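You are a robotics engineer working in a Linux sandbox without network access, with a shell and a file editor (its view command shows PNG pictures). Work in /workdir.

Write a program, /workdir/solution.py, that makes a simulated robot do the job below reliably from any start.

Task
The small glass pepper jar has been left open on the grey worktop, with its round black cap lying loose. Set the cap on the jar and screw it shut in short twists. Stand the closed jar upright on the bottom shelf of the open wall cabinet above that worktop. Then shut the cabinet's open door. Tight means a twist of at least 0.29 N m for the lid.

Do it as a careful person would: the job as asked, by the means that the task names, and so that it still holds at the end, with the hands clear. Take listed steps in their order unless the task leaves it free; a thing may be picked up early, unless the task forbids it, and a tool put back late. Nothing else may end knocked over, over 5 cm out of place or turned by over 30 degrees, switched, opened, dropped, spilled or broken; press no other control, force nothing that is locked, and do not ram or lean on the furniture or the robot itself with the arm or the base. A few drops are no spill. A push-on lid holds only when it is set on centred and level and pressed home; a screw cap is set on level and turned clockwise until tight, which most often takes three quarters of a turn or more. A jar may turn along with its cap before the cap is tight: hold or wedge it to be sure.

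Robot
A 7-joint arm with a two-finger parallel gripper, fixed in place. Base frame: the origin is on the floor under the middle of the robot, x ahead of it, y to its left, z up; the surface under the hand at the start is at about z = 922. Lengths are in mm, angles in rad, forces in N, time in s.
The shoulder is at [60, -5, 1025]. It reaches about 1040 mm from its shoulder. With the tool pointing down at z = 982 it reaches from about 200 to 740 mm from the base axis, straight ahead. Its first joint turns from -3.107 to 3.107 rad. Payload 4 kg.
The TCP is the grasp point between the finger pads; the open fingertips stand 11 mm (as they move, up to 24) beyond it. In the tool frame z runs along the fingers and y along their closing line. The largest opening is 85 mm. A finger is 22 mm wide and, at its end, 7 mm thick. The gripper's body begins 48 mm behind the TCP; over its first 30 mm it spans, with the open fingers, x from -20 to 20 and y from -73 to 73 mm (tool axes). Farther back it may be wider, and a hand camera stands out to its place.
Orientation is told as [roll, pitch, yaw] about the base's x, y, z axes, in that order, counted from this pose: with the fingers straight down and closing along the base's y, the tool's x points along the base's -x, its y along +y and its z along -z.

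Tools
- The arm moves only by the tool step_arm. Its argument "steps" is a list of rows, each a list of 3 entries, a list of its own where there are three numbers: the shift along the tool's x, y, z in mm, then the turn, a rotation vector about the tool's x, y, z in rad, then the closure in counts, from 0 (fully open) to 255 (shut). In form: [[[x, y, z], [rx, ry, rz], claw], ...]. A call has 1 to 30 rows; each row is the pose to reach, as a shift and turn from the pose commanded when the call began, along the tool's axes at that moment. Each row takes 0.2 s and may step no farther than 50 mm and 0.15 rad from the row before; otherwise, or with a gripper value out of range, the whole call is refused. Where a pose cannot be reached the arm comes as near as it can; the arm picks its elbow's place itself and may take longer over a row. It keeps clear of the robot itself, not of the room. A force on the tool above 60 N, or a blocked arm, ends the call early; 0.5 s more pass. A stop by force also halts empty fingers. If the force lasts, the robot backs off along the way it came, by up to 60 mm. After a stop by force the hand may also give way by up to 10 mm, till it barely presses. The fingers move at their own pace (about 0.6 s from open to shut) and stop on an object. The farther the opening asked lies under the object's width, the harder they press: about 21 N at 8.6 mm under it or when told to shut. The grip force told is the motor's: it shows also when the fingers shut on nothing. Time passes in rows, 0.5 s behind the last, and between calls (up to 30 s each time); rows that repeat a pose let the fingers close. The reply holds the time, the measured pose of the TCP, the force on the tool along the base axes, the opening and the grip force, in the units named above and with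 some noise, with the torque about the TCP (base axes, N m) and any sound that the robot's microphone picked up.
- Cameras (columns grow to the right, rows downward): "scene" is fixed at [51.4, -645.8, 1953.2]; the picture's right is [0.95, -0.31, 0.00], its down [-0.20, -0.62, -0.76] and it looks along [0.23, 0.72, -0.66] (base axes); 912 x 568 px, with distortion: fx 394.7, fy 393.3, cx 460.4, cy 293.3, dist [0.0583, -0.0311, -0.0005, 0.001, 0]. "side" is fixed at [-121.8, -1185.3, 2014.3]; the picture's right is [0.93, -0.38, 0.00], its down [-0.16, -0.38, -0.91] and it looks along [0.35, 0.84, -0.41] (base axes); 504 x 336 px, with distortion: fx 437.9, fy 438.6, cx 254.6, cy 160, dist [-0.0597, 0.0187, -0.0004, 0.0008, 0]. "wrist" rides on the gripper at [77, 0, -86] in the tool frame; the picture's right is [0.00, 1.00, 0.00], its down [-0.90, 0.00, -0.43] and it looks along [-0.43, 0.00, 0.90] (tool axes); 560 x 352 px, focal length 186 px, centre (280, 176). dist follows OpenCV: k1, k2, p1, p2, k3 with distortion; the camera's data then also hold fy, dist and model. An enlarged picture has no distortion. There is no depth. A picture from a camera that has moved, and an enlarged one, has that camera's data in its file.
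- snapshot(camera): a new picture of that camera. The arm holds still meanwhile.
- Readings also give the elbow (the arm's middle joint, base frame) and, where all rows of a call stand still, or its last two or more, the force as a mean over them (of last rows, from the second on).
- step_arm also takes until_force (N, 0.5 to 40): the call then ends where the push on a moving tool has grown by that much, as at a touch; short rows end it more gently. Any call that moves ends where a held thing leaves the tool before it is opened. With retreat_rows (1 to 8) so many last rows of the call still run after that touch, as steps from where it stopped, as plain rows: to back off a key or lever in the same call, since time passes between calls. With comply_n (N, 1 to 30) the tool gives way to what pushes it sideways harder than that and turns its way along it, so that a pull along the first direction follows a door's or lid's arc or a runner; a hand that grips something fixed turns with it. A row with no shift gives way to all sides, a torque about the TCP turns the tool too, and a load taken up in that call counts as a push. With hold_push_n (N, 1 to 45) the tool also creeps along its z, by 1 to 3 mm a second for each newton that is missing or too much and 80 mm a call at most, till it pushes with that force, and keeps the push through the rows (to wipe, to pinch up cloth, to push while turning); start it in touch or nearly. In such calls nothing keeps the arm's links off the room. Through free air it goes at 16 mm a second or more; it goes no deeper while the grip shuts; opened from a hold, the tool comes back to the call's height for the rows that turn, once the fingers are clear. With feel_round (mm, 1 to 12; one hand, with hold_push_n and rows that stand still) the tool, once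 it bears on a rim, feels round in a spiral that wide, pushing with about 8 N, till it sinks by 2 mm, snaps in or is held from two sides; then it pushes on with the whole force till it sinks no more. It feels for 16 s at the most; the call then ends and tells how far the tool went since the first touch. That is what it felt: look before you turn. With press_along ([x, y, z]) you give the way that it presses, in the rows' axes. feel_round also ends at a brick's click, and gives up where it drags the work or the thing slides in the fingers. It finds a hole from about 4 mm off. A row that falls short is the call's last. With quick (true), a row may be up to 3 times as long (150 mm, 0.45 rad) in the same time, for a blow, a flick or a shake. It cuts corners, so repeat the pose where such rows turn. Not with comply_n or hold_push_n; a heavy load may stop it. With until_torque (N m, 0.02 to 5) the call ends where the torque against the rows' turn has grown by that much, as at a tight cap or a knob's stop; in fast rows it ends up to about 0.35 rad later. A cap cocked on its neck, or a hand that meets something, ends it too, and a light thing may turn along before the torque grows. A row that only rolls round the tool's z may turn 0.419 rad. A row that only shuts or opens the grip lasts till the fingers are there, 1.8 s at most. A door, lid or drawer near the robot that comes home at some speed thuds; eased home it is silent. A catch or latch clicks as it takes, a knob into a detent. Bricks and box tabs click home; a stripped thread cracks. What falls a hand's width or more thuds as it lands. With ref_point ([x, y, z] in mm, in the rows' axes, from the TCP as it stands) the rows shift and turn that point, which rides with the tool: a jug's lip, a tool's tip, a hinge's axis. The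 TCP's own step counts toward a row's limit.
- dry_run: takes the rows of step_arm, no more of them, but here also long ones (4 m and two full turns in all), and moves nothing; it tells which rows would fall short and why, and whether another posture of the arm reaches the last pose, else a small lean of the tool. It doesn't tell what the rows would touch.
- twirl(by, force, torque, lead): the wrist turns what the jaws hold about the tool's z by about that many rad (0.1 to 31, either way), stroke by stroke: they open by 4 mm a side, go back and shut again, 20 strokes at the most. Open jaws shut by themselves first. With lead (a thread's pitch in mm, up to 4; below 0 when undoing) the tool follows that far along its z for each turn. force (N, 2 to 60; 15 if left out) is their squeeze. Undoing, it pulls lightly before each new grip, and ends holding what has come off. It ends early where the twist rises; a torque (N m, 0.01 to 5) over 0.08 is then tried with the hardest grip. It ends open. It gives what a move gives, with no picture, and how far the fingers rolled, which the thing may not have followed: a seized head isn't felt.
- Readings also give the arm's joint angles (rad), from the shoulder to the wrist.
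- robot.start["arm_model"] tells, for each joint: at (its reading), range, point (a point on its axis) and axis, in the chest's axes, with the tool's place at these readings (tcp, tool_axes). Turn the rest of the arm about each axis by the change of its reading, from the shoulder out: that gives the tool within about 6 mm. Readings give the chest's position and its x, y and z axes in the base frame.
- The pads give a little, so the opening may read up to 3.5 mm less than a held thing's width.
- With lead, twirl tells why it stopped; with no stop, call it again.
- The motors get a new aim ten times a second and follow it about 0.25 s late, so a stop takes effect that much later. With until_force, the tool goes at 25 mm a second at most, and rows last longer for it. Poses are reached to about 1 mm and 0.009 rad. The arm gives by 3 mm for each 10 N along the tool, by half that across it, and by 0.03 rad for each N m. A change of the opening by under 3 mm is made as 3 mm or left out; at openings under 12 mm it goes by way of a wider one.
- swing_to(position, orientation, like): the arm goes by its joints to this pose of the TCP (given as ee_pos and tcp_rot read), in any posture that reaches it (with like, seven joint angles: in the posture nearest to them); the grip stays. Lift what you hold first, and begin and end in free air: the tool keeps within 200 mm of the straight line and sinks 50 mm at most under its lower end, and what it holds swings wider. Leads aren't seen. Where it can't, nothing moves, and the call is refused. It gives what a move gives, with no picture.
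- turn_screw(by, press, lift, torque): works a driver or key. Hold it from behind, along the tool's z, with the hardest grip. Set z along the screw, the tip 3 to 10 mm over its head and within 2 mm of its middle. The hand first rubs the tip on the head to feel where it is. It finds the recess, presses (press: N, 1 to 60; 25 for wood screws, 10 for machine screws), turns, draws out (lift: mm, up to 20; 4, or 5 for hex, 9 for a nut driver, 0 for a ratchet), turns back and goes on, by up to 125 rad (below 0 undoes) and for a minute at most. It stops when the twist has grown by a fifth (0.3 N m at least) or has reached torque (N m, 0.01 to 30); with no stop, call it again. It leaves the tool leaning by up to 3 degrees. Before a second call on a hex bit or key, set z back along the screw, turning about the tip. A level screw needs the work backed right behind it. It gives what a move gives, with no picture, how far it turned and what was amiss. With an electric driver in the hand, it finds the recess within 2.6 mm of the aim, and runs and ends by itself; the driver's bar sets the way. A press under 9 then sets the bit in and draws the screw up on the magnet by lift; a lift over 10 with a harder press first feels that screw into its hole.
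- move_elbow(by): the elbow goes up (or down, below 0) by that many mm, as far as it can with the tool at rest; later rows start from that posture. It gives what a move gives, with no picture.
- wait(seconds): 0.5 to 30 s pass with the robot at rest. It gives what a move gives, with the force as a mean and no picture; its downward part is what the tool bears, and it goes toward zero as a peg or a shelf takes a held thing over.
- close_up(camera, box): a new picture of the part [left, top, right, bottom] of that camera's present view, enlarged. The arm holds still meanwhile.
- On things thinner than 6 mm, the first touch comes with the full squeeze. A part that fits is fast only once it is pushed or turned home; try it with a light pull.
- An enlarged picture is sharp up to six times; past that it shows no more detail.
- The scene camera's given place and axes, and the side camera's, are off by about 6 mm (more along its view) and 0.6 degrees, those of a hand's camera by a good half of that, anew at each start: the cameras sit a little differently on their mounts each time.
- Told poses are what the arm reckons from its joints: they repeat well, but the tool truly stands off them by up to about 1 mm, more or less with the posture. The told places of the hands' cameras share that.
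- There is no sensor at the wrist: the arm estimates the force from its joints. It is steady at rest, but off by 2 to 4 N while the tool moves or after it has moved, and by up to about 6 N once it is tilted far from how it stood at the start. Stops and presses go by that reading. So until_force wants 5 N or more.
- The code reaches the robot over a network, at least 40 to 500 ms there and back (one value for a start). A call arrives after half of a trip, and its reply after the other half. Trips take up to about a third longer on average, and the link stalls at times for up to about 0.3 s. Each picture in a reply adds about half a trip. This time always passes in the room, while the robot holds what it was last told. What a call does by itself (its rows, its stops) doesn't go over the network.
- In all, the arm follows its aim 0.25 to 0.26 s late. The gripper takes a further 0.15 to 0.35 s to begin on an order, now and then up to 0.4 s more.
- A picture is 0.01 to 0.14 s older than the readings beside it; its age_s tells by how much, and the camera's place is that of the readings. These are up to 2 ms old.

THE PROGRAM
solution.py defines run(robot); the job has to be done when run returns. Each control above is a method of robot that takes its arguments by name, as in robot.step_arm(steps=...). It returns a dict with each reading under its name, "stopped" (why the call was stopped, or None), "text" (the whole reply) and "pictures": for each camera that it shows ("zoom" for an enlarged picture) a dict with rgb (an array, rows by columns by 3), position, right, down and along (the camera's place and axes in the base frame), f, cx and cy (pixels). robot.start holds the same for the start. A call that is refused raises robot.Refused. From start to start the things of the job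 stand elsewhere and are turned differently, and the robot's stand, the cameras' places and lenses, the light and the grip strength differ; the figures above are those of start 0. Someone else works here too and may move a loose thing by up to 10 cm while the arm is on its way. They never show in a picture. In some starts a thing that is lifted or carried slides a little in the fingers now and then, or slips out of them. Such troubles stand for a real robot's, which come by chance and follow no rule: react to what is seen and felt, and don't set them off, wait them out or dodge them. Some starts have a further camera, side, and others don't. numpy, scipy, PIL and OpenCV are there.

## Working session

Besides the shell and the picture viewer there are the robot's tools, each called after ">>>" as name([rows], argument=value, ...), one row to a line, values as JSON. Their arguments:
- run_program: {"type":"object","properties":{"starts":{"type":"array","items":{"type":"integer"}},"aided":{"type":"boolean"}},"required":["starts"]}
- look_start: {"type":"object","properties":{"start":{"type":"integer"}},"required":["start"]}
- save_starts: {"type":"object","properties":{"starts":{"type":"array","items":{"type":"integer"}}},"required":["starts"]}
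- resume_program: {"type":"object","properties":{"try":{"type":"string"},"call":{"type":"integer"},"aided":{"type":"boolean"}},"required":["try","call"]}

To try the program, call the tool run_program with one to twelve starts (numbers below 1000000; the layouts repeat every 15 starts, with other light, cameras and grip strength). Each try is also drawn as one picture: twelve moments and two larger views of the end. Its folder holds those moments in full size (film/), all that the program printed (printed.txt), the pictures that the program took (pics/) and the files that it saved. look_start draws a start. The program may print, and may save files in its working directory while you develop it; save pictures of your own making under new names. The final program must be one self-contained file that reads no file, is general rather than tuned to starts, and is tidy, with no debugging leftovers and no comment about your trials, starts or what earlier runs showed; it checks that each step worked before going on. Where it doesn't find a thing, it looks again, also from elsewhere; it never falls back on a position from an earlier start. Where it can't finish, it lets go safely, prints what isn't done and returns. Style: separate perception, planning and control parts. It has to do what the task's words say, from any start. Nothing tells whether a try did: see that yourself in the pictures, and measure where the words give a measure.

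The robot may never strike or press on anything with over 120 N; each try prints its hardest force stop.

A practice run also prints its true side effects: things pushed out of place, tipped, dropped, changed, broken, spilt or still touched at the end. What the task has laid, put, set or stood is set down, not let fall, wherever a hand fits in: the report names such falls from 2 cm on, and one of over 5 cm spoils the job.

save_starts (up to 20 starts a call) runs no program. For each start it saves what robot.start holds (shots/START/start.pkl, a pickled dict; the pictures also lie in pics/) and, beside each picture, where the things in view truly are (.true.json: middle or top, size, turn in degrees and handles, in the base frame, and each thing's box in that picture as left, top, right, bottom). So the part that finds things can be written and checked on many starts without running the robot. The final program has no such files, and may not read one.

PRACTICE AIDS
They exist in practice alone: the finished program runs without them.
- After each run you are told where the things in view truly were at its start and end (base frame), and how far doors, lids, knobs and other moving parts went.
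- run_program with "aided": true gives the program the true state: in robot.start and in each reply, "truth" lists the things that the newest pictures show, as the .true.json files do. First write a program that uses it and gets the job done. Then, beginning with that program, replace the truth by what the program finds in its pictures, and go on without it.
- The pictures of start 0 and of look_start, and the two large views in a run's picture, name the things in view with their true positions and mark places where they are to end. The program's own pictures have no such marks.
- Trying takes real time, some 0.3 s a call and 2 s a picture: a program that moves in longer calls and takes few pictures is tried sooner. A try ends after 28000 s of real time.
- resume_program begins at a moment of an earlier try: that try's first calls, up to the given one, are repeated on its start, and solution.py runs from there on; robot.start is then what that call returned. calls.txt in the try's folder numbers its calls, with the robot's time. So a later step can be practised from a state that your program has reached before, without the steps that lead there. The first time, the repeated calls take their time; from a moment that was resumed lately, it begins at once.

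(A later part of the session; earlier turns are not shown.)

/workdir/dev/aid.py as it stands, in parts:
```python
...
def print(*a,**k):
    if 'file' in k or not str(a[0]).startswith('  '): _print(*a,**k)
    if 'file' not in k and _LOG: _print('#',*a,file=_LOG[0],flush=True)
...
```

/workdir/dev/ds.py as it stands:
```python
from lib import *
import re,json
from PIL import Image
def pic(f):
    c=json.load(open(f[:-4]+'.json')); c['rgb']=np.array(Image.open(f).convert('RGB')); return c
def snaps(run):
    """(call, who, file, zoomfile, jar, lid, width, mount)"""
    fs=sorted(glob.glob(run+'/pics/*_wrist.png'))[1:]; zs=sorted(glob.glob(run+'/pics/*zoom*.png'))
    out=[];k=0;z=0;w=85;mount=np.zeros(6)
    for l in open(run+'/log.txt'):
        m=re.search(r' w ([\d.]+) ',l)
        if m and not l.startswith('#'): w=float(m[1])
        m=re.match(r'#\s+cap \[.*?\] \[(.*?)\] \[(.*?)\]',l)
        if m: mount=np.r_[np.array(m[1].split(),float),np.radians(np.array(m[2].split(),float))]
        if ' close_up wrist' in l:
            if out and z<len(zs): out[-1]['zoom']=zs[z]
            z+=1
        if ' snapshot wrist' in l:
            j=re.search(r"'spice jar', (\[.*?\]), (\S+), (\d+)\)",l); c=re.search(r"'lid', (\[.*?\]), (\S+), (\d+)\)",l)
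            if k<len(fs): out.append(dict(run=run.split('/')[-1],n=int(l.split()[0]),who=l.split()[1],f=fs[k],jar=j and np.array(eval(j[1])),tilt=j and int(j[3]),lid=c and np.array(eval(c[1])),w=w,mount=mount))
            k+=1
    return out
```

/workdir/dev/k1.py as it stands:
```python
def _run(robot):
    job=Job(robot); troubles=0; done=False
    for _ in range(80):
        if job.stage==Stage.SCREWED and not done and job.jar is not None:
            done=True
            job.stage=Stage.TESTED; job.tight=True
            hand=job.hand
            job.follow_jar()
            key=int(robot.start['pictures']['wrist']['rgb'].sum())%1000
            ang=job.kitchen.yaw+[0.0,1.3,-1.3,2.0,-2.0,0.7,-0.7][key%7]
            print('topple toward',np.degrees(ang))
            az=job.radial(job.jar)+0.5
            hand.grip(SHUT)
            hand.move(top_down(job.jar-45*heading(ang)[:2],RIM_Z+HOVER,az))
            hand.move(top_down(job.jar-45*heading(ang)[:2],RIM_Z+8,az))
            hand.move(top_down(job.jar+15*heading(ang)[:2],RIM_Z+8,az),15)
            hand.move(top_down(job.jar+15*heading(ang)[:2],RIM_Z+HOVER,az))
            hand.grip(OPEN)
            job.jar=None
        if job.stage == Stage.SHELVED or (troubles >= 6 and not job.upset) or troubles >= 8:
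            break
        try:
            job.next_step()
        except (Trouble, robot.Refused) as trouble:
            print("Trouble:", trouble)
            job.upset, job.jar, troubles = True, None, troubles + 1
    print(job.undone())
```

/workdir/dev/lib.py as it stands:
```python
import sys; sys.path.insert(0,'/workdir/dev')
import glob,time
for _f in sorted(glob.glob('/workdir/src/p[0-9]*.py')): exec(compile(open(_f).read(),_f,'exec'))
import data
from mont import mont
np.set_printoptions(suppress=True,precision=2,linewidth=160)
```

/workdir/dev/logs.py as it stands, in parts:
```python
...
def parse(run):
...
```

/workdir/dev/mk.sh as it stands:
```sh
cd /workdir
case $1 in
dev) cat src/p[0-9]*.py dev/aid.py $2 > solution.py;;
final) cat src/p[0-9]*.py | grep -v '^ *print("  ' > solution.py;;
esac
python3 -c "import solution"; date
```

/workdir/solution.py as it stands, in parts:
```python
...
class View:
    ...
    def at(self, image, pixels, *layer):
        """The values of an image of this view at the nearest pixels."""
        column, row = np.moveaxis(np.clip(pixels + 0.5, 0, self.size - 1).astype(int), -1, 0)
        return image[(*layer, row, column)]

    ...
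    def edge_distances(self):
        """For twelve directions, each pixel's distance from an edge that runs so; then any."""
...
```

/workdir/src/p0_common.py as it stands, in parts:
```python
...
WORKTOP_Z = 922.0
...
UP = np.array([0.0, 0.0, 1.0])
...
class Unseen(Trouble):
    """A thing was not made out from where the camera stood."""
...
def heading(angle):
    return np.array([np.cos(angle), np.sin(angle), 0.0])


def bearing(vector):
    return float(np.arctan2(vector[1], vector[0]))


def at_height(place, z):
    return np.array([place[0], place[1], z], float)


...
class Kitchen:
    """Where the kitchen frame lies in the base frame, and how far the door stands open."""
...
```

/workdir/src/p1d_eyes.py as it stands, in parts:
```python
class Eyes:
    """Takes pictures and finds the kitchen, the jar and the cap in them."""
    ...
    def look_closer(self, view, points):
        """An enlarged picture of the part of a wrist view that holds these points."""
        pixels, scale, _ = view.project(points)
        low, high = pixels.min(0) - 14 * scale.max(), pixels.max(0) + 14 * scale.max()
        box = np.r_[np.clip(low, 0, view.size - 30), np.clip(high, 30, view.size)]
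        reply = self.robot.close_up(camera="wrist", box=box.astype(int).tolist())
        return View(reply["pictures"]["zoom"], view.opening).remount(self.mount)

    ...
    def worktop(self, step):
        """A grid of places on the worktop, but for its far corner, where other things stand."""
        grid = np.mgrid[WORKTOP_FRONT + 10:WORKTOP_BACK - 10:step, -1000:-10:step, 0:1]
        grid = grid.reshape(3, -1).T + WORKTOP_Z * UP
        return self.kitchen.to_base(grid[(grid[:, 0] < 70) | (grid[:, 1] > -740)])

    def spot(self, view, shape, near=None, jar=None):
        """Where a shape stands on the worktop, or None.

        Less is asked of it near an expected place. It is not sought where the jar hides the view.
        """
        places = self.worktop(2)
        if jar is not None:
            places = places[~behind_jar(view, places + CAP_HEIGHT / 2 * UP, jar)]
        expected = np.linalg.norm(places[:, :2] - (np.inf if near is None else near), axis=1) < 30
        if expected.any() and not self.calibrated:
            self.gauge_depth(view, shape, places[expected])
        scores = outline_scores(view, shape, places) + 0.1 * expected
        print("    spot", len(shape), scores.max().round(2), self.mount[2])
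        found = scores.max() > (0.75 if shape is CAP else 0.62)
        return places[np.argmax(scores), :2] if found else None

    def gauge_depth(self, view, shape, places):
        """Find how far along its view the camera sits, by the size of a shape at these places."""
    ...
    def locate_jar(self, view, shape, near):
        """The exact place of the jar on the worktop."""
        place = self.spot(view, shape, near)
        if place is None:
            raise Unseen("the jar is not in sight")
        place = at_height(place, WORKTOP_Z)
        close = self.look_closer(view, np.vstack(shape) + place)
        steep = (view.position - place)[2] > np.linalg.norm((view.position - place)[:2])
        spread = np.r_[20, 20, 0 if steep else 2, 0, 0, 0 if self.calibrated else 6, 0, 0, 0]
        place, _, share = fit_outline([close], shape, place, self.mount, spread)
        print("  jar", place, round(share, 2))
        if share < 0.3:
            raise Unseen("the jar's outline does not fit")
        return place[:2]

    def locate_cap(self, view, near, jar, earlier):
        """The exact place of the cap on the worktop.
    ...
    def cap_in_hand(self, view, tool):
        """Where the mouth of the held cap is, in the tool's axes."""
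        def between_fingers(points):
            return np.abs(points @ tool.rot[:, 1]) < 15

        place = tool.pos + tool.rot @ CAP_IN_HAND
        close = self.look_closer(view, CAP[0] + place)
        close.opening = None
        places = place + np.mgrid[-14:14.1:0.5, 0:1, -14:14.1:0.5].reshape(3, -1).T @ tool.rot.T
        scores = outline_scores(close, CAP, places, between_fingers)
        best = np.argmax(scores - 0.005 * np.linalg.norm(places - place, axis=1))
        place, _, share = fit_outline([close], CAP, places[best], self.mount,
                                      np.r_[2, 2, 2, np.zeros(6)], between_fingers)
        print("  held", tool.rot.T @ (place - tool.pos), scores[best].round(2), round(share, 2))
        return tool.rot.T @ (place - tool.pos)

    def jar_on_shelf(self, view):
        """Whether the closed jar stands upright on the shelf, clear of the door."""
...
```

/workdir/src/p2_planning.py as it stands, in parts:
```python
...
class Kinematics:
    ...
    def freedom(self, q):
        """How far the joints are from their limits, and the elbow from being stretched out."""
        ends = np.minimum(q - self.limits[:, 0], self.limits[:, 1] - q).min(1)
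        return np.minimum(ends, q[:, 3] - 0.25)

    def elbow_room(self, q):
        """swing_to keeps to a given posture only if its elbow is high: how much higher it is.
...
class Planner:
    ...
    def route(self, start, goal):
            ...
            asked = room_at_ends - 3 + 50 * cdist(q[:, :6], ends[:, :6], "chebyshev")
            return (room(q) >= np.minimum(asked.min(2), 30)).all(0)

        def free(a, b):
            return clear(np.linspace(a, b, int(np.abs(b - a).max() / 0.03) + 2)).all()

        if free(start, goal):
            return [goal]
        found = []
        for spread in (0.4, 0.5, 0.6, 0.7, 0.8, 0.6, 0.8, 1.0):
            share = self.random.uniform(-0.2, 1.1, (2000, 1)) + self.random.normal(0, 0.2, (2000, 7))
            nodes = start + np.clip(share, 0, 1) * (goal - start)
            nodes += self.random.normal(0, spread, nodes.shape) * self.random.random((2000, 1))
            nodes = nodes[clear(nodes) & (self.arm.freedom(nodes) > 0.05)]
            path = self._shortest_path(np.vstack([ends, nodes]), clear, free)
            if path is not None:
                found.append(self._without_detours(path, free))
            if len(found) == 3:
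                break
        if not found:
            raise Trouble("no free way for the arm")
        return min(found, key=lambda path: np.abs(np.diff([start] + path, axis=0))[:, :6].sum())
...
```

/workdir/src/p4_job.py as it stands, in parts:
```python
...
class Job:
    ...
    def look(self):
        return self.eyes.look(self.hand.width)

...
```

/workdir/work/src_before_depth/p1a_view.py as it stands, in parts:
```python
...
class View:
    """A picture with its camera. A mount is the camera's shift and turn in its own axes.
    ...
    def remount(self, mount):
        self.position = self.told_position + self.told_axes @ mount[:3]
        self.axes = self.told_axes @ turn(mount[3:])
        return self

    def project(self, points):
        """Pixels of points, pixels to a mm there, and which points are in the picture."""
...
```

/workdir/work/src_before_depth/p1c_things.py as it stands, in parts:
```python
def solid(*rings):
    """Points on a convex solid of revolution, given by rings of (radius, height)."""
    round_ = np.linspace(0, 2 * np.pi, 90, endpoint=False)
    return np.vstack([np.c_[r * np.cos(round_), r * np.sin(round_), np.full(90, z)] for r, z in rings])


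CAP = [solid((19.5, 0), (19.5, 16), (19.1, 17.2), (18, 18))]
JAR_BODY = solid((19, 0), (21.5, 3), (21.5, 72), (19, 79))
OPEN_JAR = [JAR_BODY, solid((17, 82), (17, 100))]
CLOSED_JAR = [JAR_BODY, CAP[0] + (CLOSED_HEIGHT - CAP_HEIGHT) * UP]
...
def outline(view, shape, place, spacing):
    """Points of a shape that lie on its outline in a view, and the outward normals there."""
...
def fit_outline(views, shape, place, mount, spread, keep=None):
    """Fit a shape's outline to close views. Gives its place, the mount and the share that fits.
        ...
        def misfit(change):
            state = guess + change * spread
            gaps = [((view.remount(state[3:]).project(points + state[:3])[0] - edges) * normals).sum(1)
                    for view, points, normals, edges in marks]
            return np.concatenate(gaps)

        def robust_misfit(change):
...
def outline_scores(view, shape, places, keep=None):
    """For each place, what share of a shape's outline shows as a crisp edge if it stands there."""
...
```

```bash
cd /workdir; python3 - <<'E'
def sub(f,a,b):
    s=open(f).read(); assert s.count(a)==1,(f,a,s.count(a)); open(f,'w').write(s.replace(a,b))
f='src/p1d_eyes.py'
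sub(f,'''        place, _, share = fit_outline([close], shape, place, self.mount, spread)
        print("  jar", place, round(share, 2))
        if share < 0.3:
''','''        away = heading(bearing(place - view.position))
        fits = [fit_outline([close], shape, place + shift * away, self.mount, spread)
                for shift in (0, -10, 10)]
        place, _, share = max(fits, key=lambda fit: fit[2])
        print("  jar", place, round(share, 2))
        if share < 0.45:
''')
sub(f,'''        """The exact place of the jar on the worktop."""
''','''        """The exact place of the jar on the worktop.

        Its pale label can blend into the worktop, so the fit is also begun nearer and farther.
        """
''')
sub(f,"pixels.min(0) - 14 * scale.max(), pixels.max(0) + 14 * scale.max()","pixels.min(0) - 17 * scale.max(), pixels.max(0) + 17 * scale.max()")
sub(f,'''        expected = np.linalg.norm(places[:, :2] - (np.inf if near is None else near), axis=1) < 30
        if expected.any() and not self.calibrated:
            self.gauge_depth(view, shape, places[expected])
        scores = outline_scores(view, shape, places) + 0.1 * expected
''','''        aside = np.linalg.norm(places[:, :2] - (np.inf if near is None else near), axis=1)
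        if aside.min() < 30 and not self.calibrated:
            self.gauge_depth(view, shape, places[aside < 30])
        scores = outline_scores(view, shape, places) + 0.1 * np.maximum(1 - aside / 40, 0)
''')
E
cd dev; cat > k7.py <<'E'
from ds import *
import collections,sys,builtins
R=collections.defaultdict(list)
class Rb:
    start={'pictures':{}}
    def close_up(s,**k): return {'pictures':{'zoom':pic(s.z)}}
P=builtins.print; last=[None]
def fake(*a,**k): last[0]=a
for run in sorted(glob.glob('/workdir/runs/0[345]*'))[int(sys.argv[1])::2]:
    if not glob.glob(run+'/log.txt') or not re.search(r'/(034|043|053|054)_',run): continue
    S=snaps(run)
    m=re.search(r'#   survey \[.*?\] \S.*?\[\s*([-\d.]+)\s+([-\d.]+)\s+0\.\s*\] ([-\d.e]+)',open(run+'/log.txt').read())
    if not m: continue
    rb=Rb(); e=Eyes(rb); e.kitchen=Kitchen(*map(float,m.groups()))
    for s in S:
        if s['jar'] is None or s['jar'][2]>1000 or s['jar'][2]<900 or 'zoom' not in s: continue
        if not s['who'].startswith(('follow','set_cap_on')): continue
        closed=s['lid'] is not None and np.linalg.norm(s['lid']-s['jar'])<50
        if s['mount'].any(): e.mount=s['mount']; e.calibrated=True
        v=View(pic(s['f']),s['w']).remount(e.mount); rb.z=s['zoom']
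        if s['who'].startswith('set_cap') and v.position[2]<1150: continue
        true=s['jar'][:2]; steep=v.position[2]>1150
        builtins.print=fake; t=time.time()
        try: p=e.locate_jar(v,CLOSED_JAR if closed else OPEN_JAR,true+[6,-7])
        except Trouble as x: p=None
        builtins.print=P; t=time.time()-t
        R[(s['who'].split('/')[0],e.calibrated,bool(steep))].append((float(last[0][2]),None if p is None else round(float(np.linalg.norm(p-true)),1),round(t,1),s['run'][:3]+s['run'][9:]+':%d'%s['n']))
for k,v in sorted(R.items()):
    v.sort(key=lambda x:x[0]); print(k,len(v),v[:3],'errs',sorted([x[1] or 0 for x in v])[-4:],'none',sum(x[1] is None for x in v),'t',max(x[2] for x in v))
E
export OMP_NUM_THREADS=1 OPENBLAS_NUM_THREADS=1; python3 k7.py 0 > /tmp/a0 & python3 k7.py 1 > /tmp/a1; wait; cat /tmp/a0 /tmp/a1
```

```text
('follow_jar', False, False) 15 [(0.7, 5.3, 1.0, '053407:13'), (0.75, 2.4, 1.2, '054409:15'), (0.78, 1.6, 1.4, '043307:16')] errs [4.0, 4.6, 4.9, 5.3] none 0 t 1.5
('follow_jar', True, False) 18 [(0.58, 3.1, 1.4, '053407:177'), (0.6, 4.9, 1.7, '043309:121'), (0.61, 4.6, 1.6, '043307:125')] errs [4.9, 5.1, 5.6, 6.6] none 0 t 1.9
('follow_jar', True, True) 39 [(0.7, 1.2, 1.0, '043307:79'), (0.71, 1.5, 1.0, '053403:100'), (0.71, 1.2, 1.1, '053405:138')] errs [2.1, 2.2, 2.3, 2.7] none 0 t 1.2
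('set_cap_on', True, True) 16 [(0.7, 0.9, 1.0, '043307:48'), (0.7, 1.5, 1.0, '053403:50'), (0.73, 0.8, 1.0, '053407:45')] errs [1.5, 1.5, 1.6, 1.6] none 0 t 1.1
('follow_jar', False, False) 16 [(0.66, 1.0, 1.1, '054410:16'), (0.72, 3.5, 1.1, '034312:13'), (0.72, 1.4, 1.4, '053400:15')] errs [4.2, 4.4, 5.0, 5.1] none 0 t 1.6
('follow_jar', True, False) 18 [(0.52, 6.3, 1.8, '054408:157'), (0.58, 6.5, 1.8, '054408:136'), (0.62, 4.9, 1.5, '034314:268')] errs [5.3, 6.2, 6.3, 6.5] none 0 t 1.8
('follow_jar', True, True) 49 [(0.69, 0.3, 0.9, '034314:79'), (0.72, 0.5, 1.2, '043308:106'), (0.73, 0.8, 1.1, '043308:78')] errs [1.3, 1.3, 1.4, 1.5] none 0 t 1.2
('set_cap_on', True, True) 16 [(0.67, 1.4, 1.1, '043311:45'), (0.68, 1.1, 1.0, '054408:52'), (0.73, 1.0, 0.9, '054410:48')] errs [1.1, 1.1, 1.4, 1.4] none 0 t 1.1
```

```bash
cd /workdir/dev; cat > k8.py <<'E'
from ds import *
ims=[]
for run,n in (('054_start408',157),('053_start407',177),('043_start309',121)):
    s=[s for s in snaps('/workdir/runs/'+run) if s['n']==n][0]
    z=View(pic(s['zoom']),s['w']).remount(s['mount'])
    T=at_height(s['jar'],WORKTOP_Z)
    place,_,share=fit_outline([z],CLOSED_JAR,T,s['mount'],np.r_[20,20,2,np.zeros(6)])
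    print(place-T,share,z.rgb.shape)
    im=z.rgb.copy()
    for P,col in ((T,(0,255,0)),(place,(255,0,0))):
        pts,_=outline(z,CLOSED_JAR,P,4); px,_,seen=z.project(pts+P)
        for p,k in zip(px,seen): cv2.circle(im,tuple(np.int32(p+.5)),1,col,-1)
    ims.append(cv2.resize(im,None,fx=620/im.shape[0],fy=620/im.shape[0]))
Image.fromarray(np.hstack(ims)).save('/tmp/m.png')
E
python3 k8.py
```

```text
[-5.28  5.43  1.73] 0.663594470046083 (352, 560, 3)
[-3.97 -0.34  1.39] 0.7075471698113207 (352, 560, 3)
[-5.67 -1.58  1.28] 0.7405660377358491 (352, 560, 3)
```

View /tmp/m.png

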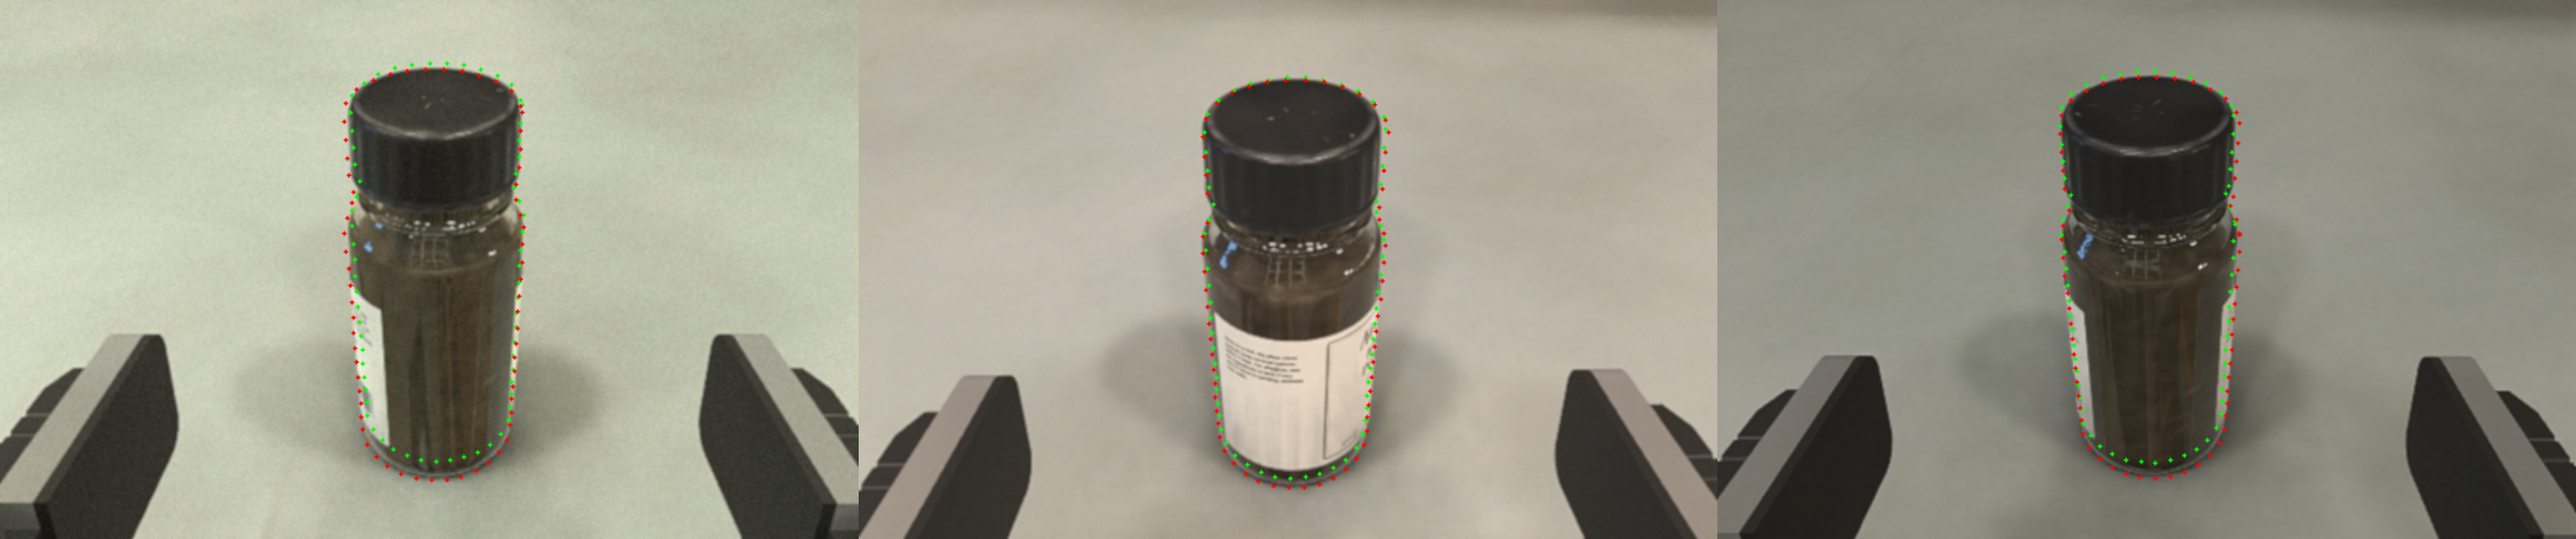

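```bash
cd /workdir/dev; cat > k9.py <<'E'
from ds import *
import collections,sys
D=[]
for run in sorted(glob.glob('/workdir/runs/0[345]*')):
    if not glob.glob(run+'/log.txt') or not re.search(r'/(043|053|054)_',run) or '415' in run: continue
    S=snaps(run); top=0
    for s in S:
        if s['jar'] is None or s['jar'][2]>1000 or s['jar'][2]<950 or 'zoom' not in s: continue
        if not s['who'].startswith(('follow','set_cap_on')): continue
        closed=s['lid'] is not None and np.linalg.norm(s['lid']-s['jar'])<50
        z=View(pic(s['zoom']),s['w']).remount(S[-1]['mount']); steep=z.position[2]>1150
        if s['who'].startswith('set_cap') and not steep: continue
        if steep and closed:
            top+=1
            if top>1: continue
        D.append((z,S[-1]['mount'],closed,bool(steep),at_height(s['jar'],WORKTOP_Z)))
V={'now':((19,0),(21.5,3),(21.5,72),(19,79)),'a':((20.5,0),(21.5,1.5),(21.5,72),(19,79)),'b':((21.5,0),(21.5,72),(19,79)),'c':((21,0),(22,1.5),(22,72),(19,79)),'d':((21.5,0),(21.5,76),(19,82))}
for name in list(V)[int(sys.argv[1])::2]:
    B=solid(*V[name]); R=collections.defaultdict(list)
    for z,m,closed,steep,T in D:
        shape=[B,(CLOSED_JAR if closed else OPEN_JAR)[1]]
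        p,_,sh=fit_outline([z],shape,T,m,np.r_[20,20,0 if steep else 2,np.zeros(6)])
        a=heading(bearing(T-z.position)); R[closed,steep].append(((p-T)@a,(p-T)@np.cross(UP,a),(p-T)[2],sh))
    for k,v in sorted(R.items()): v=np.array(v); print(name,'closed,steep',k,len(v),'mean',v.mean(0),'sd',v.std(0),'minshare %.2f'%v[:,3].min())
E
export OMP_NUM_THREADS=1 OPENBLAS_NUM_THREADS=1; python3 k9.py 0 > /tmp/a0 & python3 k9.py 1 > /tmp/a1; wait; cat /tmp/a0 /tmp/a1
```

```text
now closed,steep (np.False_, False) 25 mean [-3.45  0.06  3.12  0.77] sd [1.2  0.9  0.6  0.06] minshare 0.62
now closed,steep (np.False_, True) 26 mean [-0.33 -0.02  0.    0.77] sd [0.62 0.74 0.   0.06] minshare 0.64
now closed,steep (np.True_, False) 30 mean [-5.25 -0.08  1.21  0.76] sd [0.98 1.05 0.59 0.05] minshare 0.63
now closed,steep (np.True_, True) 25 mean [-0.25  0.06  0.    0.79] sd [0.7  0.77 0.   0.05] minshare 0.70
b closed,steep (np.False_, False) 25 mean [-2.43  0.06  2.28  0.81] sd [1.08 0.92 0.68 0.06] minshare 0.71
b closed,steep (np.False_, True) 26 mean [-0.42 -0.02  0.    0.73] sd [0.68 0.74 0.   0.04] minshare 0.66
b closed,steep (np.True_, False) 30 mean [-2.39 -0.12 -0.06  0.74] sd [0.9  0.99 0.58 0.06] minshare 0.64
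b closed,steep (np.True_, True) 25 mean [-0.27  0.06  0.    0.75] sd [0.69 0.77 0.   0.04] minshare 0.68
d closed,steep (np.False_, False) 25 mean [-2.52  0.11  2.41  0.68] sd [1.08 0.92 0.74 0.05] minshare 0.57
d closed,steep (np.False_, True) 26 mean [-0.47 -0.02  0.    0.67] sd [0.7  0.74 0.   0.05] minshare 0.57
d closed,steep (np.True_, False) 30 mean [-2.43 -0.13 -0.03  0.68] sd [0.89 1.01 0.59 0.06] minshare 0.59
d closed,steep (np.True_, True) 25 mean [-0.27  0.08  0.    0.74] sd [0.69 0.75 0.   0.05] minshare 0.65
a closed,steep (np.False_, False) 25 mean [-2.99  0.06  2.76  0.8 ] sd [1.17 0.91 0.66 0.06] minshare 0.67
a closed,steep (np.False_, True) 26 mean [-0.31 -0.02  0.    0.76] sd [0.64 0.74 0.   0.05] minshare 0.66
a closed,steep (np.True_, False) 30 mean [-3.84 -0.09  0.61  0.78] sd [0.91 1.06 0.61 0.07] minshare 0.63
a closed,steep (np.True_, True) 25 mean [-0.25  0.07  0.    0.76] sd [0.7  0.77 0.   0.05] minshare 0.65
c closed,steep (np.False_, False) 25 mean [-1.83  0.06  1.69  0.72] sd [1.14 0.91 0.58 0.04] minshare 0.64
c closed,steep (np.False_, True) 26 mean [ 0.13 -0.1   0.    0.7 ] sd [0.83 0.77 0.   0.04] minshare 0.61
c closed,steep (np.True_, False) 30 mean [-2.98 -0.08  0.18  0.77] sd [0.93 1.   0.59 0.07] minshare 0.60
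c closed,steep (np.True_, True) 25 mean [-0.07  0.02  0.    0.72] sd [0.87 0.78 0.   0.07] minshare 0.61
```

```bash
cd /workdir; sed -i 's/JAR_BODY = solid((19, 0), (21.5, 3), (21.5, 72), (19, 79))/JAR_BODY = solid((21.5, 0), (21.5, 72), (19, 79))/' src/p1c_things.py; awk 'length>100 && !/^ *print\("  /{print FILENAME":"FNR": "$0}' src/*.py; for f in src/*.py; do echo $f $(tail -c 30 $f | od -c | tail -3 | tr -d '\n' | grep -o '\\n' | wc -l) $(head -2 $f | grep -c '^$'); done
```

```text
src/p1b_kitchen.py:44:                 score -= ((view.at(view.edge_distances[-1], pixels) < 12 * scale) & seen).sum((1, 2))
src/p1c_things.py:6:     return np.vstack([np.c_[r * np.cos(round_), r * np.sin(round_), np.full(90, z)] for r, z in rings])
src/p1c_things.py:50:     peaks = (middle > before) & (middle >= after) & (middle > np.maximum(0.3 * middle.max(1, keepdims=True), 0.03))
src/p1c_things.py:81:             gaps = [((view.remount(state[3:]).project(points + state[:3])[0] - edges) * normals).sum(1)
src/p1c_things.py:99:     for cell in np.unique(cells[view.project(places)[2] | view.project(places + shape[-1].mean(0))[2]]):
src/p1c_things.py:114:     """The middle, yaw and score of the lying jar that fits best, with its cap at one of the places."""
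src/p1d_eyes.py:100:         return (place[:2], yaw) if lying > standing.max() else (places[np.argmax(standing), :2], None)
src/p2_planning.py:158:         return np.minimum.reduce([links / 50, hand / 8, self.arm.freedom(q) / 0.25, np.ones(len(q))])
src/p2_planning.py:202:         awkward = np.abs(q[:, [2, 4, 6]]).sum(1) + 2 * (q[:, 1] < 0) + 3 * (self.arm.elbow_room(q) < 0)
src/p2_planning.py:240:             share = self.random.uniform(-0.2, 1.1, (2000, 1)) + self.random.normal(0, 0.2, (2000, 7))
src/p2_planning.py:354:     """Poses above and at the lying jar, and up toward a spot. Held so, it is upright at that dip."""
src/p4_job.py:213:             before, self.cap = self.cap, self.eyes.locate_cap(self.look(), self.cap, self.jar, views)
src/p0_common.py 3 1
src/p1a_view.py 1 0
src/p1b_kitchen.py 1 2
src/p1c_things.py 1 2
src/p1d_eyes.py 3 2
src/p2_planning.py 4 0
src/p3_control.py 1 0
src/p4_job.py 1 2
```

```bash
cd /workdir; grep -h "#   held" runs/0[45]*/log.txt | awk '{print $NF}' | sort -n | head -8 | tr '\n' ' '; python3 - <<'E'
def sub(f,a,b):
    s=open(f).read(); assert s.count(a)==1,(f,a,s.count(a)); open(f,'w').write(s.replace(a,b))
sub('src/p1b_kitchen.py','''                score -= ((view.at(view.edge_distances[-1], pixels) < 12 * scale) & seen).sum((1, 2))
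''','''                at_an_edge = view.at(view.edge_distances[-1], pixels) < 12 * scale
                score -= (at_an_edge & seen).sum((1, 2))
''')
f='src/p1c_things.py'
sub(f,'''    round_ = np.linspace(0, 2 * np.pi, 90, endpoint=False)
    return np.vstack([np.c_[r * np.cos(round_), r * np.sin(round_), np.full(90, z)] for r, z in rings])
''','''    circle = np.array([heading(angle) for angle in np.linspace(0, 2 * np.pi, 90, endpoint=False)])
    return np.vstack([radius * circle + height * UP for radius, height in rings])
''')
sub(f,'''    peaks = (middle > before) & (middle >= after) & (middle > np.maximum(0.3 * middle.max(1, keepdims=True), 0.03))
''','''    level = np.maximum(0.3 * middle.max(1, keepdims=True), 0.03)
    peaks = (middle > before) & (middle >= after) & (middle > level)
''')
sub(f,'''            state = guess + change * spread
            gaps = [((view.remount(state[3:]).project(points + state[:3])[0] - edges) * normals).sum(1)
                    for view, points, normals, edges in marks]
            return np.concatenate(gaps)
''','''            state, gaps = guess + change * spread, []
            for view, points, normals, edges in marks:
                pixels = view.remount(state[3:]).project(points + state[:3])[0]
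                gaps.append(((pixels - edges) * normals).sum(1))
            return np.concatenate(gaps)
''')
sub(f,'''    for cell in np.unique(cells[view.project(places)[2] | view.project(places + shape[-1].mean(0))[2]]):
''','''    in_view = view.project(places)[2] | view.project(places + shape[-1].mean(0))[2]
    for cell in np.unique(cells[in_view]):
''')
sub(f,'"""The middle, yaw and score of the lying jar that fits best, with its cap at one of the places."""','"""Middle, yaw and score of the lying jar that fits best with its cap at one of the places."""')
f='src/p1d_eyes.py'
sub(f,'''        return (place[:2], yaw) if lying > standing.max() else (places[np.argmax(standing), :2], None)
''','''        if lying > standing.max():
            return place[:2], yaw
        return places[np.argmax(standing), :2], None
''')
sub(f,'''        print("  held", tool.rot.T @ (place - tool.pos), scores[best].round(2), round(share, 2))
''','''        print("  held", tool.rot.T @ (place - tool.pos), scores[best].round(2), round(share, 2))
        if share < 0.3:
            raise Unseen("the cap is not seen between the fingers")
''')
f='src/p2_planning.py'
sub(f,'''        return np.minimum.reduce([links / 50, hand / 8, self.arm.freedom(q) / 0.25, np.ones(len(q))])
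''','''        return np.minimum(np.min([links / 50, hand / 8, self.arm.freedom(q) / 0.25], axis=0), 1)
''')
sub(f,'''        awkward = np.abs(q[:, [2, 4, 6]]).sum(1) + 2 * (q[:, 1] < 0) + 3 * (self.arm.elbow_room(q) < 0)
''','''        leans_back, low_elbow = q[:, 1] < 0, self.arm.elbow_room(q) < 0
        awkward = np.abs(q[:, [2, 4, 6]]).sum(1) + 2 * leans_back + 3 * low_elbow
''')
sub(f,'''        found = []
        for spread in (0.4, 0.5, 0.6, 0.7, 0.8, 0.6, 0.8, 1.0):
            share = self.random.uniform(-0.2, 1.1, (2000, 1)) + self.random.normal(0, 0.2, (2000, 7))
            nodes = start + np.clip(share, 0, 1) * (goal - start)
            nodes += self.random.normal(0, spread, nodes.shape) * self.random.random((2000, 1))
''','''        found, random = [], self.random
        for spread in (0.4, 0.5, 0.6, 0.7, 0.8, 0.6, 0.8, 1.0):
            share = random.uniform(-0.2, 1.1, (2000, 1)) + random.normal(0, 0.2, (2000, 7))
            nodes = start + np.clip(share, 0, 1) * (goal - start)
            nodes += random.normal(0, spread, nodes.shape) * random.random((2000, 1))
''')
sub(f,'"""Poses above and at the lying jar, and up toward a spot. Held so, it is upright at that dip."""','"""Poses above and at the lying jar, and up toward a spot. So held, it stands at that dip."""')
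sub('src/p4_job.py','''            before, self.cap = self.cap, self.eyes.locate_cap(self.look(), self.cap, self.jar, views)
''','''            before = self.cap
            self.cap = self.eyes.locate_cap(self.look(), before, self.jar, views)
''')
import glob
for f in sorted(glob.glob('src/p*.py')):
    s=open(f).read().strip('\n')+'\n'
    open(f,'w').write(s if 'p4' in f else s+'\n\n')
E
bash dev/mk.sh final; awk 'length>100' solution.py; grep -n 'print(' solution.py; python3 - <<'E'
import ast,collections,re
src=open('/workdir/solution.py').read(); t=ast.parse(src)
loads=collections.Counter(n.id for n in ast.walk(t) if isinstance(n,ast.Name) and isinstance(n.ctx,ast.Load))
attrs=collections.Counter(n.attr for n in ast.walk(t) if isinstance(n,ast.Attribute) and isinstance(n.ctx,ast.Load))
for n in ast.walk(t):
    if isinstance(n,(ast.FunctionDef,ast.ClassDef)) and not loads[n.name] and not attrs[n.name]: print('unused def',n.name)
    if isinstance(n,ast.Attribute) and isinstance(n.ctx,ast.Store) and not attrs[n.attr]: print('unused attr',n.attr)
    if isinstance(n,ast.alias) and not loads[(n.asname or n.name)]: print('unused import',n.name)
for n in t.body:
    if isinstance(n,ast.Assign):
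        for x in ast.walk(n):
            if isinstance(x,ast.Name) and isinstance(x.ctx,ast.Store) and not loads[x.id]: print('unused const',x.id)
for fn in ast.walk(t):
    if isinstance(fn,ast.FunctionDef):
        L={x.id for x in ast.walk(fn) if isinstance(x,ast.Name) and isinstance(x.ctx,ast.Load)}
        S={x.id for x in ast.walk(fn) if isinstance(x,ast.Name) and isinstance(x.ctx,ast.Store)}|{a.arg for a in fn.args.args}
        u=S-L-{'_','self'}
        if u: print(fn.name,u)
print(re.findall(r'\n{4,}',src), len(src.split('\n')))
E
```

```text
0.83 0.85 0.89 0.89 0.93 0.93 0.94 0.94 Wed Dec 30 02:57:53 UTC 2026
1597:            print("Trouble:", trouble)
1601:    print("Not done: " + "; ".join(undone) + "." if undone else "The job is done.")
unused def __init__
unused def __init__
unused def __init__
unused def __init__
unused def __init__
unused def __init__
unused def __init__
kitchen_scores {'score'}
[] 1602
```

```bash
cd /workdir; sed -i 's/            job.upset, job.jar, troubles = True, None, troubles + 1/&\n            job.failed_looks += isinstance(trouble, Unseen)/' dev/k1.py; sed -i 's/\[0.0,1.3,-1.3,2.0,-2.0,0.7,-0.7\]/[0.3,1.3,-1.3,2.0,-2.0,0.9,-0.9]/' dev/k1.py; bash dev/mk.sh dev dev/k1.py
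```

```text
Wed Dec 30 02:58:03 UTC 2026
```

>>> run_program(starts=[414,415,416,417,418,419,423,424], aided=true)

```text
start 414: the program ran to its end; ended at 454 s after 234 calls; force stops 0; side effects: spice jar/cap on the floor; spice jar broken; spilled 37 ml or g; something was spilt; picture: runs/055_start414/film.png
truly, at the start (base frame, mm): spice jar middle [787.0, -158.0, 972.0], turned -120.0 degrees; near wall cabinet left door middle [448.0, 237.0, 1748.0], turned to 90.0 degrees (shut 0.0, open 100.0); lid middle [550.0, -100.0, 931.0], turned 0.0 degrees; near base cabinet drawer middle [612.0, -48.0, 772.0], slid to 0.0 (shut 0.0, open 360.0)
truly, at the end (base frame, mm): spice jar middle [29585.0, 6047.0, -59990.0], turned 11.0 degrees; near wall cabinet left door middle [448.0, 237.0, 1748.0], turned to 90.0 degrees (shut 0.0, open 100.0); range oven dial middle [350.0, 343.0, 852.0], turned to 0.0 degrees (shut 0.0, open 260.0)
truly, parts that move: near wall cabinet left door turns from 0 (shut) to 100 (open) degrees: 90 at the start, 90 to 90 on the way, 90 at the end; near base cabinet drawer slides from 0 (shut) to 360 (open) mm: 0 at the start, 0 to 0 on the way, 0 at the end; range oven dial turns from 0 (shut) to 260 (open) degrees: 0 at the start, 0 to 0 on the way, 0 at the end
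topple toward 74.4026622534169
Trouble: the jar was not found
Trouble: the jar was not found
Trouble: the jar was not found
Trouble: the arm cannot get there
Trouble: the jar was not found
Trouble: the jar was not found
['the jar is not on the shelf', 'the door is not shut']

start 415: the program ran to its end; ended at 271 s after 129 calls; force stops 0; side effects: none; picture: runs/055_start415/film.png
truly, at the start (base frame, mm): spice jar middle [590.0, -315.0, 972.0], turned 143.0 degrees; near wall cabinet left door middle [448.0, 237.0, 1748.0], turned to 90.0 degrees (shut 0.0, open 100.0); lid middle [550.0, -100.0, 931.0], turned 0.0 degrees; near base cabinet drawer middle [612.0, -48.0, 772.0], slid to 0.0 (shut 0.0, open 360.0)
truly, at the end (base frame, mm): spice jar middle [824.0, -47.0, 1432.0], turned -177.0 degrees; near wall cabinet bottom shelf top [898.0, -308.0, 1382.0], turned -90.0 degrees; near wall cabinet left door middle [448.0, 237.0, 1748.0], turned to 90.0 degrees (shut 0.0, open 100.0); lid middle [824.0, -47.0, 1477.0], turned 164.0 degrees; egg cup middle [928.0, -181.0, 1413.0], turned -69.0 degrees; tall glass middle [984.0, -38.0, 1457.0], turned -110.0 degrees; mug middle [947.0, 124.0, 1429.0], turned -88.0 degrees; mug middle [968.0, -329.0, 1429.0], turned -91.0 degrees
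truly, parts that move: near wall cabinet left door turns from 0 (shut) to 100 (open) degrees: 90 at the start, 90 to 90 on the way, 90 at the end; near base cabinet drawer slides from 0 (shut) to 360 (open) mm: 0 at the start, 0 to 0 on the way, 0 at the end; impact driver chuck turns from 0 (shut) to 360 (open) degrees: 0 at the start, 0 to 0 on the way, 0 at the end; impact driver trigger slides from 0 (shut) to 7 (open) mm: -0 at the start, -0 to -0 on the way, -0 at the end
topple toward -51.97545712972468
['the door is not shut']

start 416: the program ran to its end; ended at 285 s after 140 calls; force stops 0; side effects: none; picture: runs/055_start416/film.png
truly, at the start (base frame, mm): spice jar middle [651.0, -155.0, 972.0], turned -127.0 degrees; near wall cabinet left door middle [448.0, 237.0, 1748.0], turned to 90.0 degrees (shut 0.0, open 100.0); lid middle [550.0, -100.0, 931.0], turned 0.0 degrees; near base cabinet drawer middle [612.0, -48.0, 772.0], slid to 0.0 (shut 0.0, open 360.0)
truly, at the end (base frame, mm): spice jar middle [823.0, -43.0, 1432.0], turned -155.0 degrees; near wall cabinet bottom shelf top [898.0, -308.0, 1382.0], turned -90.0 degrees; near wall cabinet left door middle [448.0, 237.0, 1748.0], turned to 90.0 degrees (shut 0.0, open 100.0); lid middle [823.0, -43.0, 1477.0], turned 111.0 degrees; egg cup middle [928.0, -181.0, 1413.0], turned -69.0 degrees; tall glass middle [984.0, -38.0, 1457.0], turned -110.0 degrees; mug middle [947.0, 124.0, 1429.0], turned -88.0 degrees; mug middle [968.0, -329.0, 1429.0], turned -91.0 degrees
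truly, parts that move: near wall cabinet left door turns from 0 (shut) to 100 (open) degrees: 90 at the start, 90 to 90 on the way, 90 at the end; near base cabinet drawer slides from 0 (shut) to 360 (open) mm: 0 at the start, 0 to 0 on the way, 0 at the end; range oven dial turns from 0 (shut) to 260 (open) degrees: 0 at the start, 0 to 0 on the way, 0 at the end
topple toward 114.26415457180417
Trouble: stopped in row 3: the held thing left the tool; the commanded pose is now the measured one
['the door is not shut']

start 417: the program ran to its end; ended at 217 s after 120 calls; force stops 0; side effects: spice jar tipped; picture: runs/055_start417/film.png
truly, at the start (base frame, mm): spice jar middle [566.0, -532.0, 972.0], turned 67.0 degrees; near wall cabinet bottom shelf top [523.0, -747.0, 1382.0], turned -135.0 degrees; near wall cabinet left door middle [591.0, -43.0, 1748.0], turned to 90.0 degrees (shut 0.0, open 100.0); lid middle [424.0, -354.0, 931.0], turned -45.0 degrees; range oven dial middle [596.0, 101.0, 852.0], turned to 0.0 degrees (shut 0.0, open 260.0)
truly, at the end (base frame, mm): spice jar middle [328.0, -633.0, 944.0], turned 56.0 degrees; near wall cabinet bottom shelf top [523.0, -747.0, 1382.0], turned -135.0 degrees; near wall cabinet left door middle [591.0, -43.0, 1748.0], turned to 90.0 degrees (shut 0.0, open 100.0)
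truly, parts that move: near wall cabinet left door turns from 0 (shut) to 100 (open) degrees: 90 at the start, 90 to 90 on the way, 90 at the end; range oven dial turns from 0 (shut) to 260 (open) degrees: 0 at the start, 0 to 0 on the way, 0 at the end; near base cabinet drawer slides from 0 (shut) to 360 (open) mm: 0 at the start, 0 to 0 on the way, 0 at the end; impact driver chuck turns from 0 (shut) to 360 (open) degrees: 0 at the start, 0 to 0 on the way, 0 at the end; impact driver trigger slides from 0 (shut) to 7 (open) mm: -0 at the start, -0 to -0 on the way, -0 at the end
topple toward -27.501974166279517
Trouble: the arm cannot get there
Trouble: the arm cannot get there
Trouble: the arm cannot get there
Trouble: the arm cannot get there
Trouble: the arm cannot get there
Trouble: the arm cannot get there
['the jar is not on the shelf', 'the door is not shut']

start 418: the program ran to its end; ended at 206 s after 114 calls; force stops 0; side effects: spice jar tipped; picture: runs/055_start418/film.png
truly, at the start (base frame, mm): spice jar middle [627.0, -355.0, 972.0], turned 54.0 degrees; near wall cabinet left door middle [448.0, 237.0, 1748.0], turned to 90.0 degrees (shut 0.0, open 100.0); lid middle [550.0, -100.0, 931.0], turned 0.0 degrees; near base cabinet drawer middle [612.0, -48.0, 772.0], slid to 0.0 (shut 0.0, open 360.0)
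truly, at the end (base frame, mm): spice jar middle [658.0, -405.0, 944.0], turned -13.0 degrees; near wall cabinet left door middle [448.0, 237.0, 1748.0], turned to 90.0 degrees (shut 0.0, open 100.0)
truly, parts that move: near wall cabinet left door turns from 0 (shut) to 100 (open) degrees: 90 at the start, 90 to 90 on the way, 90 at the end; near base cabinet drawer slides from 0 (shut) to 360 (open) mm: 0 at the start, 0 to 0 on the way, 0 at the end; impact driver chuck turns from 0 (shut) to 360 (open) degrees: 0 at the start, 0 to 0 on the way, 0 at the end; impact driver trigger slides from 0 (shut) to 7 (open) mm: -0 at the start, -0 to -0 on the way, -0 at the end
topple toward -114.50970791257453
Trouble: the arm cannot get there
Trouble: the arm cannot get there
Trouble: the arm cannot get there
Trouble: the arm cannot get there
Trouble: the arm cannot get there
Trouble: the arm cannot get there
['the jar is not on the shelf', 'the door is not shut']

start 419: the program ran to its end; ended at 279 s after 128 calls; force stops 0; side effects: none; picture: runs/055_start419/film.png
truly, at the start (base frame, mm): spice jar middle [581.0, -282.0, 972.0], turned 179.0 degrees; near wall cabinet left door middle [448.0, 237.0, 1748.0], turned to 90.0 degrees (shut 0.0, open 100.0); lid middle [550.0, -100.0, 931.0], turned 0.0 degrees; near base cabinet drawer middle [612.0, -48.0, 772.0], slid to 0.0 (shut 0.0, open 360.0)
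truly, at the end (base frame, mm): spice jar middle [829.0, -46.0, 1432.0], turned -166.0 degrees; near wall cabinet bottom shelf top [898.0, -308.0, 1382.0], turned -90.0 degrees; near wall cabinet left door middle [448.0, 237.0, 1748.0], turned to 90.0 degrees (shut 0.0, open 100.0); lid middle [829.0, -46.0, 1477.0], turned 143.0 degrees; egg cup middle [928.0, -181.0, 1413.0], turned -69.0 degrees; tall glass middle [984.0, -38.0, 1457.0], turned -110.0 degrees; mug middle [947.0, 124.0, 1429.0], turned -88.0 degrees; mug middle [968.0, -329.0, 1429.0], turned -91.0 degrees
truly, parts that move: near wall cabinet left door turns from 0 (shut) to 100 (open) degrees: 90 at the start, 90 to 90 on the way, 90 at the end; near base cabinet drawer slides from 0 (shut) to 360 (open) mm: 0 at the start, 0 to 0 on the way, 0 at the end
topple toward 74.23896002623667
['the door is not shut']

start 423: the program ran to its end; ended at 355 s after 156 calls; force stops 0; side effects: none; picture: runs/055_start423/film.png
truly, at the start (base frame, mm): spice jar middle [510.0, -523.0, 972.0], turned 37.0 degrees; near wall cabinet left door middle [555.0, -149.0, 1748.0], turned to 90.0 degrees (shut 0.0, open 100.0); range oven dial middle [561.0, -5.0, 852.0], turned to 0.0 degrees (shut 0.0, open 260.0); range front right knob middle [671.0, 105.0, 852.0], turned to 180.0 degrees (shut 180.0, open 0.0); screw organiser lid middle [833.0, 87.0, 982.0], turned to -0.0 degrees (shut 0.0, open 100.0); screw organiser middle [833.0, 87.0, 952.0], turned 46.0 degrees; range back right knob middle [782.0, 216.0, 852.0], turned to 180.0 degrees (shut 180.0, open 0.0)
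truly, at the end (base frame, mm): spice jar middle [620.0, -614.0, 1432.0], turned -30.0 degrees; near wall cabinet bottom shelf top [488.0, -853.0, 1382.0], turned -135.0 degrees; near wall cabinet left door middle [555.0, -149.0, 1748.0], turned to 90.0 degrees (shut 0.0, open 100.0); lid middle [620.0, -614.0, 1477.0], turned 33.0 degrees; egg cup middle [599.0, -784.0, 1413.0], turned -114.0 degrees; tall glass middle [740.0, -723.0, 1457.0], turned -155.0 degrees; mug middle [828.0, -582.0, 1429.0], turned -133.0 degrees; mug middle [522.0, -917.0, 1429.0], turned -136.0 degrees
truly, parts that move: near wall cabinet left door turns from 0 (shut) to 100 (open) degrees: 90 at the start, 90 to 90 on the way, 90 at the end; range oven dial turns from 0 (shut) to 260 (open) degrees: 0 at the start, 0 to 0 on the way, 0 at the end; range front right knob turns from 180 (shut) to 0 (open) degrees: 180 at the start, 180 to 180 on the way, 180 at the end; screw organiser lid turns from 0 (shut) to 100 (open) degrees: -0 at the start, -0 to -0 on the way, -0 at the end; range back right knob turns from 180 (shut) to 0 (open) degrees: 180 at the start, 180 to 180 on the way, 180 at the end; near base cabinet drawer slides from 0 (shut) to 360 (open) mm: 0 at the start, 0 to 0 on the way, 0 at the end; impact driver chuck turns from 0 (shut) to 360 (open) degrees: 0 at the start, 0 to 0 on the way, 0 at the end; impact driver trigger slides from 0 (shut) to 7 (open) mm: -0 at the start, -0 to -0 on the way, -0 at the end
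topple toward 6.548089087209404
Trouble: stopped in row 5: the held thing left the tool; the commanded pose is now the measured one
['the door is not shut']

start 424: the program ran to its end; ended at 253 s after 131 calls; force stops 0; side effects: none; picture: runs/055_start424/film.png
truly, at the start (base frame, mm): spice jar middle [571.0, -468.0, 972.0], turned 43.0 degrees; near wall cabinet bottom shelf top [523.0, -747.0, 1382.0], turned -135.0 degrees; near wall cabinet left door middle [591.0, -43.0, 1748.0], turned to 90.0 degrees (shut 0.0, open 100.0); lid middle [424.0, -354.0, 931.0], turned -45.0 degrees; range oven dial middle [596.0, 101.0, 852.0], turned to 0.0 degrees (shut 0.0, open 260.0)
truly, at the end (base frame, mm): spice jar middle [657.0, -509.0, 1432.0], turned 160.0 degrees; near wall cabinet bottom shelf top [523.0, -747.0, 1382.0], turned -135.0 degrees; near wall cabinet left door middle [591.0, -43.0, 1748.0], turned to 90.0 degrees (shut 0.0, open 100.0); lid middle [657.0, -509.0, 1477.0], turned -143.0 degrees; egg cup middle [634.0, -678.0, 1413.0], turned -114.0 degrees; tall glass middle [775.0, -617.0, 1457.0], turned -155.0 degrees; mug middle [863.0, -476.0, 1429.0], turned -133.0 degrees; mug middle [558.0, -811.0, 1429.0], turned -136.0 degrees
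truly, parts that move: near wall cabinet left door turns from 0 (shut) to 100 (open) degrees: 90 at the start, 90 to 90 on the way, 90 at the end; range oven dial turns from 0 (shut) to 260 (open) degrees: 0 at the start, 0 to 0 on the way, 0 at the end; near base cabinet drawer slides from 0 (shut) to 360 (open) mm: 0 at the start, 0 to 0 on the way, 0 at the end
topple toward -119.33892361439149
['the door is not shut']
```

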